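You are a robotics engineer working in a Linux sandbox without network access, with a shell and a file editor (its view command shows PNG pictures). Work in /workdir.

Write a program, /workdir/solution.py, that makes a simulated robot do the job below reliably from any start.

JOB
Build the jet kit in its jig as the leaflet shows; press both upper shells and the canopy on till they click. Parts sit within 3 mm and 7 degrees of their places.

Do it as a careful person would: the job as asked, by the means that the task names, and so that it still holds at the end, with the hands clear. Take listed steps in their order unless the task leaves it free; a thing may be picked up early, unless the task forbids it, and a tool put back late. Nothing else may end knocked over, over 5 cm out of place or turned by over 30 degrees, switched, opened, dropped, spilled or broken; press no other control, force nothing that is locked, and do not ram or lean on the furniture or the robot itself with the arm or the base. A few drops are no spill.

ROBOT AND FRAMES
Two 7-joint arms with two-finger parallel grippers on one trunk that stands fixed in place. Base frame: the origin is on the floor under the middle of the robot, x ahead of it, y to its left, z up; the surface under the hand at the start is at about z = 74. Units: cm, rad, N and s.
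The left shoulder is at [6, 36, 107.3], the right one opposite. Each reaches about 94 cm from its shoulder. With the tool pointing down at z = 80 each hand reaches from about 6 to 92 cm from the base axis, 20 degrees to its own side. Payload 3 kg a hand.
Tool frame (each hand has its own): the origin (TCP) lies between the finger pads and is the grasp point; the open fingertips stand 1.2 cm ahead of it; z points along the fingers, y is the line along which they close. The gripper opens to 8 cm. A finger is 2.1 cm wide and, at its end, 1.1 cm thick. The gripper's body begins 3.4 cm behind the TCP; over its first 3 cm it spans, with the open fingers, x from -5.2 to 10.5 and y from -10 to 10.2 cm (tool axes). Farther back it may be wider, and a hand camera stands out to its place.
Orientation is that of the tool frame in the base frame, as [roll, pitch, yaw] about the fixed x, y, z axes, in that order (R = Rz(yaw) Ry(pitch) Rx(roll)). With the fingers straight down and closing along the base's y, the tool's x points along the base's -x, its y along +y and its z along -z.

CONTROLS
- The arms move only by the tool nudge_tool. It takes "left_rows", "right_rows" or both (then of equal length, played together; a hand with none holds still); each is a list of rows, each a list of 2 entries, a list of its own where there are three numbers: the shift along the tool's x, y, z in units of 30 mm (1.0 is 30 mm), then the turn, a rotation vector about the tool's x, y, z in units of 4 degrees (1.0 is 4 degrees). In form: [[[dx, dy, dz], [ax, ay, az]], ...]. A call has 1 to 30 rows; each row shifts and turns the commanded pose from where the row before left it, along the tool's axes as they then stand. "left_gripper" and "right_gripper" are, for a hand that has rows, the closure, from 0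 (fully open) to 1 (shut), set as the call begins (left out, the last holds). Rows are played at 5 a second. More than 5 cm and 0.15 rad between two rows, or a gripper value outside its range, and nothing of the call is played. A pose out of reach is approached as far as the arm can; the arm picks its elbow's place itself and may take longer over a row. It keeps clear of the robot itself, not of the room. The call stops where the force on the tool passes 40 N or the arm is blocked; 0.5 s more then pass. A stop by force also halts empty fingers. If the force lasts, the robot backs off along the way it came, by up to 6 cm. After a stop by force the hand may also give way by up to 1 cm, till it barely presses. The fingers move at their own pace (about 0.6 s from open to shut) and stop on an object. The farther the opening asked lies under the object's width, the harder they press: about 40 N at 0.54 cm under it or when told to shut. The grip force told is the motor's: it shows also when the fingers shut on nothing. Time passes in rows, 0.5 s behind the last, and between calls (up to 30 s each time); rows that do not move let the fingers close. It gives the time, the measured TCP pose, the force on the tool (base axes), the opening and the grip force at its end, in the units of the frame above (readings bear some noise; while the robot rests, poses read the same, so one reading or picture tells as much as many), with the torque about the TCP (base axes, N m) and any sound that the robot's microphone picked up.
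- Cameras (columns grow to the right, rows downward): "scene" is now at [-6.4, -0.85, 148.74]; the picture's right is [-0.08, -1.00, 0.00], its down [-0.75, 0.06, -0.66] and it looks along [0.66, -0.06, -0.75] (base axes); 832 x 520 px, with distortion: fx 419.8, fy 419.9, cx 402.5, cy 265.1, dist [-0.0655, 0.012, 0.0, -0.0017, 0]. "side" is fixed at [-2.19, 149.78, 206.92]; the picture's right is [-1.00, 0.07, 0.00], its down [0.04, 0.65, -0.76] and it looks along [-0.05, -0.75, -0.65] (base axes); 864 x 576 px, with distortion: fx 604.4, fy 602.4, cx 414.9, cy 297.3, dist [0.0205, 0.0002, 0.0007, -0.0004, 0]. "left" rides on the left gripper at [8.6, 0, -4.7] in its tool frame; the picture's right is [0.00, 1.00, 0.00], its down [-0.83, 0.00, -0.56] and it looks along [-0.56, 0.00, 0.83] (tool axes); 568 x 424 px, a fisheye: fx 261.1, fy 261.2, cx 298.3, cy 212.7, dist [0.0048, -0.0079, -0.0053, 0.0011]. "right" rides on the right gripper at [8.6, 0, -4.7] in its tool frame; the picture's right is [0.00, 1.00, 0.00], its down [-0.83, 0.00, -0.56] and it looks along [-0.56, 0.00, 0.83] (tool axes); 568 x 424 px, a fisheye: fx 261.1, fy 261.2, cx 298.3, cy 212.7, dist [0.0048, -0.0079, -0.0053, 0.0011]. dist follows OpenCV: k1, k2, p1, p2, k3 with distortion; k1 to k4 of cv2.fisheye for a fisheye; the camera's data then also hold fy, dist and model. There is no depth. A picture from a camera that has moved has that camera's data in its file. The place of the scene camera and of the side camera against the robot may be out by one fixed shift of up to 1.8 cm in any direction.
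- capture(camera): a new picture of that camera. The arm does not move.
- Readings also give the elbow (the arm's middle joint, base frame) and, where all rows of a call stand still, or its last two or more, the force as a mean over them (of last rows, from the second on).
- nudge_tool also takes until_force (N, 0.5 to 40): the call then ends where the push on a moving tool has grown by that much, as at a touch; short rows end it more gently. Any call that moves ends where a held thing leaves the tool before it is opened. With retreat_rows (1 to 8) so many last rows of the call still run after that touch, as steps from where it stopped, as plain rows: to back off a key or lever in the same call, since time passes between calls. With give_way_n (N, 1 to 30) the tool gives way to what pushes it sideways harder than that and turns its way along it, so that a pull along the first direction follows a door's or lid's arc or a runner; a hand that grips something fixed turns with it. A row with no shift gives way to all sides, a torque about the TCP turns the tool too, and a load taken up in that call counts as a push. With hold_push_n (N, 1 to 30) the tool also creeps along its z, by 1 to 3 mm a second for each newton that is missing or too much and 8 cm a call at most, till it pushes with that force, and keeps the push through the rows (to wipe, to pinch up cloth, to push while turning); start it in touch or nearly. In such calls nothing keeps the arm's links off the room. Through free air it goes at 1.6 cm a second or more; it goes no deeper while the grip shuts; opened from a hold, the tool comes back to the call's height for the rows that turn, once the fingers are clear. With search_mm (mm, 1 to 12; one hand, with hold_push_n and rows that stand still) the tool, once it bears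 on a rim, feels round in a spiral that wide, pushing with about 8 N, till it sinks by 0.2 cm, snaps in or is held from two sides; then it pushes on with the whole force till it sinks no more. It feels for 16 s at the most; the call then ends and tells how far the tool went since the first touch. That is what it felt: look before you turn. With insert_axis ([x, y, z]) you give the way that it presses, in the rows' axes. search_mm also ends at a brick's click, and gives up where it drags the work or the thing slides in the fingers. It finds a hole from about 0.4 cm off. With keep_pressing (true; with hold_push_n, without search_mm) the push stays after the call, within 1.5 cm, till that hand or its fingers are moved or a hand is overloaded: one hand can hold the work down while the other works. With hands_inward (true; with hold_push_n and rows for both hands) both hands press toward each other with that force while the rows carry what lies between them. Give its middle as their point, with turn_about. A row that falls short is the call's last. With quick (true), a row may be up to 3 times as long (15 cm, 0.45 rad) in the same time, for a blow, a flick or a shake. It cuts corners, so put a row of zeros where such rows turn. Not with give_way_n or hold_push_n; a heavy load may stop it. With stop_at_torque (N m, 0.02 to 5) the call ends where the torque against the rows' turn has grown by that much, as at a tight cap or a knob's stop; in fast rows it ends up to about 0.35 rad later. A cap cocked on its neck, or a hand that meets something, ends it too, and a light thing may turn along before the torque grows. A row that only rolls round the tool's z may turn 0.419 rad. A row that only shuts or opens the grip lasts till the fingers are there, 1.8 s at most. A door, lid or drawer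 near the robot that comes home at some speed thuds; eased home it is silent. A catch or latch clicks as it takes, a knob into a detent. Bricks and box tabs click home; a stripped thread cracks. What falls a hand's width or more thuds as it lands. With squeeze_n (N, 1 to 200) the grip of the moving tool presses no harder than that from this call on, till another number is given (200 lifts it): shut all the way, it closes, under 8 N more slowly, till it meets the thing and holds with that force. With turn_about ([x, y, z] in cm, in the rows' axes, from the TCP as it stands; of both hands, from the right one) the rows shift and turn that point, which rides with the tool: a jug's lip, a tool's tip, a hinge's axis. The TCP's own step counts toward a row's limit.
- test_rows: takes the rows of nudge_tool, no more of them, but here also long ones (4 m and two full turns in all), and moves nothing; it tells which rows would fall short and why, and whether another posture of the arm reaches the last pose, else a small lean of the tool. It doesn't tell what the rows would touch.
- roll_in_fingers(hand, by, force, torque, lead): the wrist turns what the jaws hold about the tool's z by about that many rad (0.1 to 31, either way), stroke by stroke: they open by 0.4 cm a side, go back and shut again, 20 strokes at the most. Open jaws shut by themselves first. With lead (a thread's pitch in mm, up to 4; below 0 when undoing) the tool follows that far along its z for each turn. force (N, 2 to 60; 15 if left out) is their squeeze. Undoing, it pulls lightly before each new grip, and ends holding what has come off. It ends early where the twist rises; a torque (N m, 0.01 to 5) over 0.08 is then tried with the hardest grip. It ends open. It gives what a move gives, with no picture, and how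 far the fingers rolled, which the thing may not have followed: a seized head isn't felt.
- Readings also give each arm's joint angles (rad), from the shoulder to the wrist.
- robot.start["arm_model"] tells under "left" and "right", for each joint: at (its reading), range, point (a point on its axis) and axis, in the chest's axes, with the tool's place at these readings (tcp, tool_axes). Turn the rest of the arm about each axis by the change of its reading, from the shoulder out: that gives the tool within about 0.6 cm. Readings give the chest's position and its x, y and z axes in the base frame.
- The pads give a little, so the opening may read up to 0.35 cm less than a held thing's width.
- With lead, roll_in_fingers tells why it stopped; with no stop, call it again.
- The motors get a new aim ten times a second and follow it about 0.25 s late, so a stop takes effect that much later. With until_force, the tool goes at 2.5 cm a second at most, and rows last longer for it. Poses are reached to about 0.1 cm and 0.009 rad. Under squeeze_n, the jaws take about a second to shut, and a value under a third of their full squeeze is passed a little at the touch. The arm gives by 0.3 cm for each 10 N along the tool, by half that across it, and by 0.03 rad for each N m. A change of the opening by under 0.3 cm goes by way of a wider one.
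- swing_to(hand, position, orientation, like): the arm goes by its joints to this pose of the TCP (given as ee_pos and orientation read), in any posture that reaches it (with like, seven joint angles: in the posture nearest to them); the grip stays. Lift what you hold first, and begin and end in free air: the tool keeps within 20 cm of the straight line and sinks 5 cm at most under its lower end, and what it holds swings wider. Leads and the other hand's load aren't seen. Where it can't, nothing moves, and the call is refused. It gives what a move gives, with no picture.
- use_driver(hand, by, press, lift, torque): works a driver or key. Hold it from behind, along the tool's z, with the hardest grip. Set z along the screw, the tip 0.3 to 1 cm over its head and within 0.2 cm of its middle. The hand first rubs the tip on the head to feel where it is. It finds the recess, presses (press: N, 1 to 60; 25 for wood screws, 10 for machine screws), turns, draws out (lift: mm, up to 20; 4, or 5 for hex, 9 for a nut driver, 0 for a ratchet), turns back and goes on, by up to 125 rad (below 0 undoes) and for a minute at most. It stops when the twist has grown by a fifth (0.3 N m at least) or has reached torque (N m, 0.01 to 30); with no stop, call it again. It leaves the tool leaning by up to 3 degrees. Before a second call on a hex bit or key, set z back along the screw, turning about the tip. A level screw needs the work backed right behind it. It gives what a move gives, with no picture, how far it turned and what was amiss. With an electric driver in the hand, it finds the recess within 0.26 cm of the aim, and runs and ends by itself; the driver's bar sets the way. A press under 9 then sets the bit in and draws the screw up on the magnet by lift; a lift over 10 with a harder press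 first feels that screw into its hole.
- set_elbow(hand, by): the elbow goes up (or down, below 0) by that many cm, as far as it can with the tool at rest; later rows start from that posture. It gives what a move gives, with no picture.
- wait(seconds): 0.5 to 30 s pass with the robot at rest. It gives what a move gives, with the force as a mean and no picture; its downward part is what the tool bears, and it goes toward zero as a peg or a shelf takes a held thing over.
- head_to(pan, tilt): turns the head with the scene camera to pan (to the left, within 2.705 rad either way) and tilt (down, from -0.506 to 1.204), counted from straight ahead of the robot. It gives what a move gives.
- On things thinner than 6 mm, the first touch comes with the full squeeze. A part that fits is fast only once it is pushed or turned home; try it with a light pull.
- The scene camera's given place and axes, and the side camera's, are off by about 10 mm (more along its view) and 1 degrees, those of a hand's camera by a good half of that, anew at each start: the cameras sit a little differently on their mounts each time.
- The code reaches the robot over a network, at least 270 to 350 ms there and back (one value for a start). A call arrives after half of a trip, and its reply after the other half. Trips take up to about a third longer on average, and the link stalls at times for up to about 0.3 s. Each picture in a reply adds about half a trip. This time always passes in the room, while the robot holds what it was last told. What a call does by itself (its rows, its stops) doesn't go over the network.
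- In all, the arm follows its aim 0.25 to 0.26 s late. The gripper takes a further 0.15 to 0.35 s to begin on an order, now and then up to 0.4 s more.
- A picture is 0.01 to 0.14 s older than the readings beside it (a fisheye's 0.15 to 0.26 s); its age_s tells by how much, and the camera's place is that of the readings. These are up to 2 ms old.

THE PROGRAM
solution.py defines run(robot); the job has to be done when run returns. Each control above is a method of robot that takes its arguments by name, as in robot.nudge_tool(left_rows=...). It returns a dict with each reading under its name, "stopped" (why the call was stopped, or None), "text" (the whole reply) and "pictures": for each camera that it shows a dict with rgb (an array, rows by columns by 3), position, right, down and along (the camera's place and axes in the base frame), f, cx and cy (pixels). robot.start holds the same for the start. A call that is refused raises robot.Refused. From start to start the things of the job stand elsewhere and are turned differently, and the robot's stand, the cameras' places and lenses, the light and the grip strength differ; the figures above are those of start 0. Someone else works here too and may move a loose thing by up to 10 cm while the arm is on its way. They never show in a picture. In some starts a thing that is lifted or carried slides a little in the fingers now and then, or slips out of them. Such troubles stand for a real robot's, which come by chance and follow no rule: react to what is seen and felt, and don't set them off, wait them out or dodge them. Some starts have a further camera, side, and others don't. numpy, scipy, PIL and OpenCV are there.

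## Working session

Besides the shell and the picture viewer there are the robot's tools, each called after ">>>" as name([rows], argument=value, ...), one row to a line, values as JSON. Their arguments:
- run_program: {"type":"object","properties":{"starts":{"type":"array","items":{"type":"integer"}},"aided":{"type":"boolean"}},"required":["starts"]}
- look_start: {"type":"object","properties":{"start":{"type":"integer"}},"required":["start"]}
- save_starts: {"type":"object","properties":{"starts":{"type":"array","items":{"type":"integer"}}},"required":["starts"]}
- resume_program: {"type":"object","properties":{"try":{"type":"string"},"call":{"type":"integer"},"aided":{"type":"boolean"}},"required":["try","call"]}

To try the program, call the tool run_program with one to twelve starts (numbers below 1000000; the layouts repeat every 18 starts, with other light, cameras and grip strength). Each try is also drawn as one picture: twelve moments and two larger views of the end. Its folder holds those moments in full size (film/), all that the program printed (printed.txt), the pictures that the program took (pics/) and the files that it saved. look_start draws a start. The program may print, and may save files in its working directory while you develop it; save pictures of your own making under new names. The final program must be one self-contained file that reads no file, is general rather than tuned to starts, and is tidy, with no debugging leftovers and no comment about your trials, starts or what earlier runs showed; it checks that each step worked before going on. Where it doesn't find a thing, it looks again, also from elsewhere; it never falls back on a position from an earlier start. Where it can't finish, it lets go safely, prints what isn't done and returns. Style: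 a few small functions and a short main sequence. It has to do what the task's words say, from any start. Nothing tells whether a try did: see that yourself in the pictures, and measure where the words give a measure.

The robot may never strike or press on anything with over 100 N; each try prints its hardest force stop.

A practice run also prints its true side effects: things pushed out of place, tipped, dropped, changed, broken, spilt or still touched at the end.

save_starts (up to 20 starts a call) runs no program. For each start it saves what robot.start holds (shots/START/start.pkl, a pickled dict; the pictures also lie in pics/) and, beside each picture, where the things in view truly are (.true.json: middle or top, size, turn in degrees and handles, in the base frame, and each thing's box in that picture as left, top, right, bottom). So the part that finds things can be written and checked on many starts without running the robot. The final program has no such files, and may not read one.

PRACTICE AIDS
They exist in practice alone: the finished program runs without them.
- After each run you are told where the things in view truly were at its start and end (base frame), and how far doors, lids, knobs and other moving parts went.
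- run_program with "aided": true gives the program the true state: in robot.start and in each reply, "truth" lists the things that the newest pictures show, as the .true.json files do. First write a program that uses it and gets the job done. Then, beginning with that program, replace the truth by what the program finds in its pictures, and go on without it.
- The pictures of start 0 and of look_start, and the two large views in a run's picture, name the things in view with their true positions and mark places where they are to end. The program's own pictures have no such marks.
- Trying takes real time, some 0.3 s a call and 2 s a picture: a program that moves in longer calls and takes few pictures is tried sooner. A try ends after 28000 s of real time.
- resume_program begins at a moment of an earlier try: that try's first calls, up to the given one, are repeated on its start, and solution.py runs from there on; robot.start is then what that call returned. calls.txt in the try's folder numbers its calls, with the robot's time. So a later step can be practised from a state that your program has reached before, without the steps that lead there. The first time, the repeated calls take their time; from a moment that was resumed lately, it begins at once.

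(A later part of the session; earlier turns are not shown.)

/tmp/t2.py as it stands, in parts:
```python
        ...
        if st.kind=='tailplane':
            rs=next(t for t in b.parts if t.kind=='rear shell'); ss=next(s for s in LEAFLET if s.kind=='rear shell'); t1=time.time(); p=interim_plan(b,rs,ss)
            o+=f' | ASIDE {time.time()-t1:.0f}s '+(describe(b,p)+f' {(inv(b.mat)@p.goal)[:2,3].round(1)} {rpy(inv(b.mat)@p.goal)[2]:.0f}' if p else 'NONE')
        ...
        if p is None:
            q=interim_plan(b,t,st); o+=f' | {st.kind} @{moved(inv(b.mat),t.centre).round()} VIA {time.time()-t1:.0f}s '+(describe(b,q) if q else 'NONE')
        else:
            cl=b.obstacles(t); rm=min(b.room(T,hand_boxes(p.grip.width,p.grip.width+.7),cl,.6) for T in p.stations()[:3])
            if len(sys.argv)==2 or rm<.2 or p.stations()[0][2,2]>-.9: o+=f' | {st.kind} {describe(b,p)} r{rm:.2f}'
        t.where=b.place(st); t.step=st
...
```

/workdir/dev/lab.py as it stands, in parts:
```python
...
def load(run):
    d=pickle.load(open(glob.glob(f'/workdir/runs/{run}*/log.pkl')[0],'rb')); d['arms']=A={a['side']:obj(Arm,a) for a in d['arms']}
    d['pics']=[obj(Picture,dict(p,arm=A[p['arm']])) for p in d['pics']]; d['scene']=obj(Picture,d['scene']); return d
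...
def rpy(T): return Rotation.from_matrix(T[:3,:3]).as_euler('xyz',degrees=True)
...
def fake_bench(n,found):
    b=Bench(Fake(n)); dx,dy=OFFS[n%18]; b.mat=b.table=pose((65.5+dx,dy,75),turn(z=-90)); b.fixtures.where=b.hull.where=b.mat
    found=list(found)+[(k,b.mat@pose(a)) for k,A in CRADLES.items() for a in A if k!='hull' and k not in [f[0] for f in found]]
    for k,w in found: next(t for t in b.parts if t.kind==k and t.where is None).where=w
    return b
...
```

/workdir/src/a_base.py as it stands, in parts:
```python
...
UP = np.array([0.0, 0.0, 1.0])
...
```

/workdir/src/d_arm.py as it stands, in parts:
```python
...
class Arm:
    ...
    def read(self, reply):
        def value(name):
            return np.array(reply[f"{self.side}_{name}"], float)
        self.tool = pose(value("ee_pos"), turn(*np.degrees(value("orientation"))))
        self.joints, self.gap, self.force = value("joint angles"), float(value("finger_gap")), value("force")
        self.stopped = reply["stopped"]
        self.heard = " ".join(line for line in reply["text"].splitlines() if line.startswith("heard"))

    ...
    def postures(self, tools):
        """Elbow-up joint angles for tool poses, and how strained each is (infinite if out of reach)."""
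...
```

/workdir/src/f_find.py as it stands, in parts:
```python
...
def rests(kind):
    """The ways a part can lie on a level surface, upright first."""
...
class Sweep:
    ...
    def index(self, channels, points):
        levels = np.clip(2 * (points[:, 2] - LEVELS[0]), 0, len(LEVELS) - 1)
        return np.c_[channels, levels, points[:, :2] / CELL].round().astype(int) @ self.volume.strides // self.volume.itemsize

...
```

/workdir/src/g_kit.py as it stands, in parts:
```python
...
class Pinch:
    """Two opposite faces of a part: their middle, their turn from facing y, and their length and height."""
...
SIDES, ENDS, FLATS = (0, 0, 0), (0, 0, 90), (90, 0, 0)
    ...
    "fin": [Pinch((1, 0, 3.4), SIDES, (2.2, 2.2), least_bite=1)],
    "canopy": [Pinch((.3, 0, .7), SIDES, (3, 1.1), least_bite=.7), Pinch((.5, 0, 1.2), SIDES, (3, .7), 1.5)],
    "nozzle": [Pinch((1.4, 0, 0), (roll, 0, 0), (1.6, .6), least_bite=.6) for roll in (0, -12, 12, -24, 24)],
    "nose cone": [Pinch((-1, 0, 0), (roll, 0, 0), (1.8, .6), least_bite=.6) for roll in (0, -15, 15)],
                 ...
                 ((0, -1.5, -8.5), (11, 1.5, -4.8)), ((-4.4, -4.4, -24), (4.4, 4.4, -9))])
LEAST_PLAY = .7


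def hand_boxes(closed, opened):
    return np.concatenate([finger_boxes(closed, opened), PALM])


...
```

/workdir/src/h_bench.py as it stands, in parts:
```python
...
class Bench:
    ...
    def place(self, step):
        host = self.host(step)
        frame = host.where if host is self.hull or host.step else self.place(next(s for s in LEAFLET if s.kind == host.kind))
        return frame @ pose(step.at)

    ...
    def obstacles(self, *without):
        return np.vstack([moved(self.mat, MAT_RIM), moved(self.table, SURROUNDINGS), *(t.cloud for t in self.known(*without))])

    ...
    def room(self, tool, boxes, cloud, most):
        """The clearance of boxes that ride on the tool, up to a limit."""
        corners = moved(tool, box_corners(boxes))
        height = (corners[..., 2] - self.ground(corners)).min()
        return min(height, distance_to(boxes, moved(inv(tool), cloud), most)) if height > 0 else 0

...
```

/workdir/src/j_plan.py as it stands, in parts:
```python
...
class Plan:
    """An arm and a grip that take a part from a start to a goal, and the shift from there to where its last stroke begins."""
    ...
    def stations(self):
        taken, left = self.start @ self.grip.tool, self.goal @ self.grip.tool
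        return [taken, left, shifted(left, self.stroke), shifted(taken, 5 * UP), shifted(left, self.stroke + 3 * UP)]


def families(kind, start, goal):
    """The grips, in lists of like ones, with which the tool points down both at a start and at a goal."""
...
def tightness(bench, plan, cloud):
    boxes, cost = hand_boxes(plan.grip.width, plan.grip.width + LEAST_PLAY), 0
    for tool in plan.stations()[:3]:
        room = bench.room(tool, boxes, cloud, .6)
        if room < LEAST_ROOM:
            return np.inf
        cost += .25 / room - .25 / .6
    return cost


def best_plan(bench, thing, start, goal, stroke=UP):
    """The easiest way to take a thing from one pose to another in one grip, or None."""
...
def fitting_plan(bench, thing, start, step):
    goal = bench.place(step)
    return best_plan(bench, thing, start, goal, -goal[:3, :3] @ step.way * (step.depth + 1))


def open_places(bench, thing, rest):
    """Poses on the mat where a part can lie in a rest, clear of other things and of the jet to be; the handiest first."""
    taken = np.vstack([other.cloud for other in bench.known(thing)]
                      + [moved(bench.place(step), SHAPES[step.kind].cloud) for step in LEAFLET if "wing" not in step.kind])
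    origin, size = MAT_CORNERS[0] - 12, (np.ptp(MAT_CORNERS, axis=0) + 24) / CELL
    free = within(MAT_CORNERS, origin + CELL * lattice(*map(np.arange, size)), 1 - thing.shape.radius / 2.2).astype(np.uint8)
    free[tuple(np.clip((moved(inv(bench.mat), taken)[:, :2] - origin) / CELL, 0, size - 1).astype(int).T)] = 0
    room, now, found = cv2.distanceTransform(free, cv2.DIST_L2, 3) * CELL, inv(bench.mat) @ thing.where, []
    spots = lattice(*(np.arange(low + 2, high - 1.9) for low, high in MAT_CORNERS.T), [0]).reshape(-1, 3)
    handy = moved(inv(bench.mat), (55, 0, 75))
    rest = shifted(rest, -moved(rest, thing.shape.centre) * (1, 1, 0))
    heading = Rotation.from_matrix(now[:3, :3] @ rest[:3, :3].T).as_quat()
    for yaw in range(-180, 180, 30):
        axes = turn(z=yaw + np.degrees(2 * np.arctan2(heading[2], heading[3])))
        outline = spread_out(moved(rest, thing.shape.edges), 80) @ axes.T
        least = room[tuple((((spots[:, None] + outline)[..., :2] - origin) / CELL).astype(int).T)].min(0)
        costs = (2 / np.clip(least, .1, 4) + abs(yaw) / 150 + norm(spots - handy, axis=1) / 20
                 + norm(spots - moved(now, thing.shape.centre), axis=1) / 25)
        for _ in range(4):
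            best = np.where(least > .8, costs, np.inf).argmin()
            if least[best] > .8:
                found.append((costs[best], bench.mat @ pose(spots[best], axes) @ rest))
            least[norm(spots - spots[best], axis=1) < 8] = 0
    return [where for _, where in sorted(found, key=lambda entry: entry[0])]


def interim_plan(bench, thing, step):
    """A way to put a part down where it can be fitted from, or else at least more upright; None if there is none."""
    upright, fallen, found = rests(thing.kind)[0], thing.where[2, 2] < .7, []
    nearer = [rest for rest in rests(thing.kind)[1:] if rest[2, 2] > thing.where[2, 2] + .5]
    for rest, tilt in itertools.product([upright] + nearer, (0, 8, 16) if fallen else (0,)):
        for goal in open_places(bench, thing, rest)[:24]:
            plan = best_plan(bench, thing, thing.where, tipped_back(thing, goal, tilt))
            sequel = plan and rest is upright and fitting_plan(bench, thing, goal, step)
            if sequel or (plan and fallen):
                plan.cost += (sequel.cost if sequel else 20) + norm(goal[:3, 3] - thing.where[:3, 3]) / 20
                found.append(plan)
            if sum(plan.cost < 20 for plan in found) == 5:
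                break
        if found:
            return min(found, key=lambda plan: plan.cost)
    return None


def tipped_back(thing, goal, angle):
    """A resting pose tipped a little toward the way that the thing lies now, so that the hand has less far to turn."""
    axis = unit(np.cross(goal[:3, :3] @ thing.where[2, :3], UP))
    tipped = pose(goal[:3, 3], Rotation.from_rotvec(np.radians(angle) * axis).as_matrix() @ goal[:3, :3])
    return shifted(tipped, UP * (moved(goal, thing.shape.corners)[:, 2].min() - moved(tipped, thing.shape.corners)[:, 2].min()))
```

```bash
cd /workdir; cat > /tmp/t3.py <<'E'
exec(open('/workdir/dev/lab.py').read())
def dbg(b,t,start,goal,stroke,n=6,play=.7):
        cl=b.obstacles(t); out=[]
        for begin,fam,c in families(t.kind,start,goal):
            for g in fam:
                p=Plan(b.arms[1],g,begin,goal,stroke); R=[b.room(T,hand_boxes(g.width,g.width+pl),cl,.6) for T,pl in zip(p.stations()[:3],(.7,play,0))]
                out.append((min(R),np.round(R,2),g.tool[:3,3].round(2),g.tool[:3,2].round(2),g.tool[:3,0].round(1),round(g.width,2),round(g.cost,1),p))
        out.sort(key=lambda x:-x[0])
        for x in out[:n]: print(*x[1:-1],[float(a.postures(x[-1].stations())[1].max().round(1)) for a in b.arms])
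        print()
r=18; b=fake_bench(r,pickle.load(open(f'/tmp/found{r}.pkl','rb')))
for i,st in enumerate(LEAFLET):
    t=next(t for t in b.parts if t.kind==st.kind and not t.step); goal=b.place(st)
    if i in(14,): print((inv(b.mat)@t.where)[:3,3],rpy(inv(b.mat)@t.where)); dbg(b,t,t.where,t.where,UP)
    if i in(16,): dbg(b,t,t.where,goal,-goal[:3,:3]@st.way*2,play=.4)
    t.where=goal; t.step=st
r=24; b=fake_bench(r,pickle.load(open(f'/tmp/found{r}.pkl','rb')))
t=[t for t in b.parts if t.kind=='intake'][1]; print((inv(b.mat)@t.where)[:3,3],rpy(inv(b.mat)@t.where)); dbg(b,t,t.where,t.where,UP,12)
E
python3 /tmp/t3.py
```

```text
[-39.46 -15.42  -1.01] [ -6.4   -0.01 -93.08]
[0 0 0] [0.3  0.   1.25] [ 0.  0. -1.] [-1.  0. -0.] 3.14 0.6 [0.1, inf]
[0 0 0] [0.3  0.   0.85] [ 0.  0. -1.] [-1.  0. -0.] 3.14 0.6 [0.1, inf]
[0 0 0] [ 0.3  -0.    1.55] [ 0.  0. -1.] [-1.  0. -0.] 3.12 0.8 [0.1, inf]
[0 0 0] [0.8  0.   1.25] [ 0.  0. -1.] [-1.  0. -0.] 3.14 0.9 [0.1, inf]
[0 0 0] [0.8  0.   0.85] [ 0.  0. -1.] [-1.  0. -0.] 3.14 0.9 [0.1, inf]
[0 0 0] [-0.2   0.    1.25] [ 0.  0. -1.] [-1.  0. -0.] 3.14 0.9 [0.0, inf]

[0.34 0.04 0.6 ] [ 1.62 -0.29  1.35] [-0.5   0.18 -0.85] [-0.9 -0.1  0.5] 2.26 2.1 [inf, 0.1]
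[0.05 0.   0.  ] [1.4 0.  0.7] [ 0.  0. -1.] [-1.  0. -0.] 2.3 0.6 [inf, 0.6]
[0. 0. 0.] [1.4 0.  0.4] [ 0.  0. -1.] [-1.  0. -0.] 2.3 0.6 [inf, 0.6]
[0. 0. 0.] [1.4 0.  0. ] [ 0.  0. -1.] [-1.  0. -0.] 2.3 0.6 [inf, 0.6]
[0.3 0.  0. ] [1.4  0.   0.95] [ 0.  0. -1.] [-1.  0. -0.] 2.3 0.7 [inf, 0.6]
[0.05 0.   0.  ] [1.9 0.  0.7] [ 0.  0. -1.] [-1.  0. -0.] 2.3 0.8 [inf, 0.6]

[-38.7   15.92  -0.13] [-91.32   0.52  58.69]
[0.6 0.6 0.6] [-0.44 -1.33  2.09] [0.   0.95 0.31] [ 0.   0.3 -1. ] 4.46 2.9 [0.0, inf]
[0.6 0.6 0.6] [-0.44 -1.33  2.09] [0.   0.95 0.31] [-0.  -0.3  1. ] 4.46 2.9 [0.0, inf]
[0.6 0.6 0.6] [-0.44 -1.2   1.87] [0.   0.99 0.1 ] [ 0.   0.1 -1. ] 4.46 2.8 [0.0, inf]
[0.6 0.6 0.6] [-0.44 -1.2   1.87] [0.   0.99 0.1 ] [-0.  -0.1  1. ] 4.46 2.8 [0.0, inf]
[0.6 0.6 0.6] [-0.44 -1.18  2.  ] [0. 1. 0.] [ 0.  0. -1.] 4.46 2.8 [0.2, inf]
[0.6 0.6 0.6] [-0.44 -1.18  2.  ] [0. 1. 0.] [-0. -0.  1.] 4.46 2.8 [0.2, inf]
[0.6 0.6 0.6] [-0.44 -1.2   2.13] [ 0.    0.99 -0.1 ] [-0.  -0.1 -1. ] 4.46 2.8 [1.1, inf]
[0.6 0.6 0.6] [-0.44 -1.2   2.13] [ 0.    0.99 -0.1 ] [-0.   0.1  1. ] 4.46 2.8 [1.1, inf]
[0.6 0.6 0.6] [-0.44 -1.33  1.91] [ 0.    0.95 -0.31] [-0.  -0.3 -1. ] 4.46 2.9 [inf, inf]
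[0.6 0.6 0.6] [-0.44 -1.33  1.91] [ 0.    0.95 -0.31] [-0.   0.3  1. ] 4.46 2.9 [inf, inf]
[0.6 0.6 0.6] [-1.5  -1.27  1.13] [ 0.  1. -0.] [-1.  0. -0.] 2.25 2.6 [0.0, inf]
[0.6 0.6 0.6] [-1.5  -1.27  1.13] [ 0.  1. -0.] [ 1. -0.  0.] 2.25 2.6 [inf, inf]
```

```bash
cd /workdir; python3 - <<'E'
p='/workdir/src/g_kit.py'; s=open(p).read()
s=s.replace('''Pinch((.5, 0, 1.2), SIDES, (3, .7), 1.5)],''','''Pinch((.5, 0, 1.3), SIDES, (3, .7), 1.5),
               Pinch((0, 0, .35), ENDS, (2.4, .7), 1)],''')
s=s.replace("for roll in (0, -12, 12, -24, 24)]","for roll in (0, -10, 10, -18, 18)]")
s=s.replace("LEAST_PLAY = .7\n","LEAST_PLAY, LEAST_RELEASE = .7, .25\n")
open(p,'w').write(s)
p='/workdir/src/j_plan.py'; s=open(p).read()
s=s.replace('''    boxes, cost = hand_boxes(plan.grip.width, plan.grip.width + LEAST_PLAY), 0
    for tool in plan.stations()[:3]:
        room = bench.room(tool, boxes, cloud, .6)
''','''    cost = 0
    for tool, play in zip(plan.stations(), (LEAST_PLAY, LEAST_RELEASE, 0)):
        room = bench.room(tool, hand_boxes(plan.grip.width, plan.grip.width + play), cloud, .6)
''')
a=s.index("def open_places("); b=s.index("def tipped_back(")
t=s[a:b]
t=t.replace("def open_places(bench, thing, rest):","def open_places(bench, thing, start, rest):").replace("inv(bench.mat) @ thing.where","inv(bench.mat) @ start")
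c=t.index("def interim_plan(")
t=t[:c]+'''def interim_plan(bench, thing, start, step, moves=3):
    """The first of a few moves that leave a part on the mat so that it can be fitted from there, or None."""
    if not best_plan(bench, thing, start, start) or not fitting_plan(bench, thing, bench.place(step), step):
        return None
    upright, *others = rests(thing.kind)
    tries = [(upright, tilt) for tilt in ((0, 8, 16) if start[2, 2] < .7 else (0,)) if start[2, 2] > -.5]
    if start[2, 2] < .7 and moves > 1:
        tries += [(rest, 12) for rest in others if rest[2, 2] > start[2, 2] + .5]
        tries += [(max(others, key=lambda rest: rest[2, :3] @ start[2, :3]), 0)]
    for rest, tilt in tries:
        found = []
        for goal in open_places(bench, thing, start, rest)[:24]:
            plan = len(found) < (4 if rest is upright else 1) and best_plan(bench, thing, start, tipped_back(thing, start, goal, tilt))
            sequel = plan and (fitting_plan(bench, thing, goal, step) if rest is upright else
                               interim_plan(bench, thing, goal, step, moves - 1))
            if sequel:
                plan.cost += sequel.cost + norm(goal[:3, 3] - start[:3, 3]) / 20
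                found.append(plan)
        if found:
            return min(found, key=lambda plan: plan.cost)
    return None


'''
s=s[:a]+t+s[b:]
s=s.replace("def tipped_back(thing, goal, angle):","def tipped_back(thing, start, goal, angle):").replace("goal[:3, :3] @ thing.where[2, :3]","goal[:3, :3] @ start[2, :3]")
open(p,'w').write(s)
E
sed -i 's/interim_plan(b,rs,ss)/interim_plan(b,rs,rs.where,ss)/; s/interim_plan(b,t,st)/interim_plan(b,t,t.where,st)/; s/hand_boxes(p.grip.width,p.grip.width+.7),cl,.6) for T in p.stations()\[:3\])/hand_boxes(p.grip.width,p.grip.width+pl),cl,.6) for T,pl in zip(p.stations(),(.7,.25,0)))/; s/rm<.2 or/rm<.16 or/' /tmp/t2.py
export OMP_NUM_THREADS=1 OPENBLAS_NUM_THREADS=1; timeout 570 python3 /tmp/t2.py 18 21 22 25 28 > /tmp/o1 & timeout 570 python3 /tmp/t2.py 24 31 19 27 35 > /tmp/o2; wait; cat /tmp/o1 /tmp/o2
```

```text
== 0 (0, 0) | ASIDE 4s r w2.3 c0.8 lean1/0 [-11.8 -14. ] 0 | canopy @[-39. -16.  -0.] VIA 26s l w6.6 c2.7 lean0/6 | nozzle @[ 35. -12.   1.] VIA 28s NONE 118s
== 3 (-15, 5) | intake @[-10. -19.  -0.] VIA 23s r w4.5 c2.5 lean58/30 | ASIDE 2s l w2.3 c0.8 lean1/0 [22.8 14.9] -174 | nozzle @[ 35. -12.   1.] VIA 38s NONE 101s
== 4 (-10, 15) | ASIDE 3s l w2.3 c0.8 lean1/0 [ 0.2 14. ] -0 | nozzle @[ 35. -12.   1.] VIA 36s NONE 78s
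== 7 (-10, 0) | ballast @[-3.  6.  1.] VIA 63s l w1.5 c1.2 lean6/6 | ASIDE 2s r w2.3 c0.8 lean1/0 [22.8 13.2] 175 | nozzle @[ 35. -12.   1.] VIA 27s NONE 119s
== 10 (-20, 10) | ASIDE 3s r w2.3 c0.8 lean1/0 [-0.8 14.6] -4 | front shell l w3.9 c1.1 lean30/30 r0.57 | nozzle @[ 35. -12.   1.] VIA 36s NONE 77s
== 6 (0, 10) | seat @[-21. -19.  -0.] VIA 27s r w1.4 c2.7 lean60/22 | intake @[-40.  16.  -0.] VIA 47s l w2.3 c1.6 lean1/1 | ASIDE 3s l w2.3 c1.1 lean12/12 [-7.8 14. ] -0 | nozzle @[ 35. -12.   1.] VIA 34s NONE 176s
== 13 (-20, 15) | ballast @[ 15. -14.   1.] VIA 56s l w1.5 c0.8 lean0/0 | ASIDE 3s r w2.3 c0.8 lean1/0 [ 0.2 14. ] -0 | nozzle @[ 35. -12.   1.] VIA 33s NONE 128s
== 1 (10, 10) | seat @[23.  5.  2.] VIA 16s r w1.4 c0.8 lean1/0 | ASIDE 0s NONE | tailplane @[-38.  13.   0.] VIA 6s l w2.4 c2.4 lean20/24 | rear shell @[11. 12.  2.] VIA 0s NONE | nozzle @[ 35. -12.   1.] VIA 23s NONE | starboard wing @[42.  5.  2.] VIA 2s NONE 74s
== 9 (10, 0) | intake @[-13.   8.   1.] VIA 6s l w4.5 c2.1 lean12/12 | intake l w4.5 c2.7 lean49/42 r0.25 | ASIDE 0s NONE | tailplane @[-39.  13.   0.] VIA 5s l w2.4 c2.4 lean8/24 | rear shell @[12. 12.  2.] VIA 0s NONE | canopy @[-16.  15.   1.] VIA 1s NONE | nozzle @[ 35. -12.   1.] VIA 20s NONE | starboard wing @[42.  5.  2.] VIA 3s NONE 52s
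== 17 (10, 0) | seat @[-17.  17.   1.] VIA 1s NONE | intake @[-5. 13.  1.] VIA 1s NONE | ASIDE 0s NONE | tailplane @[-42.   6.  -0.] VIA 7s l w2.4 c0.8 lean2/6 | rear shell @[11. 11.  2.] VIA 0s NONE | nozzle @[ 35. -12.   1.] VIA 22s NONE | starboard wing @[42.  5.  2.] VIA 3s NONE 53s
```

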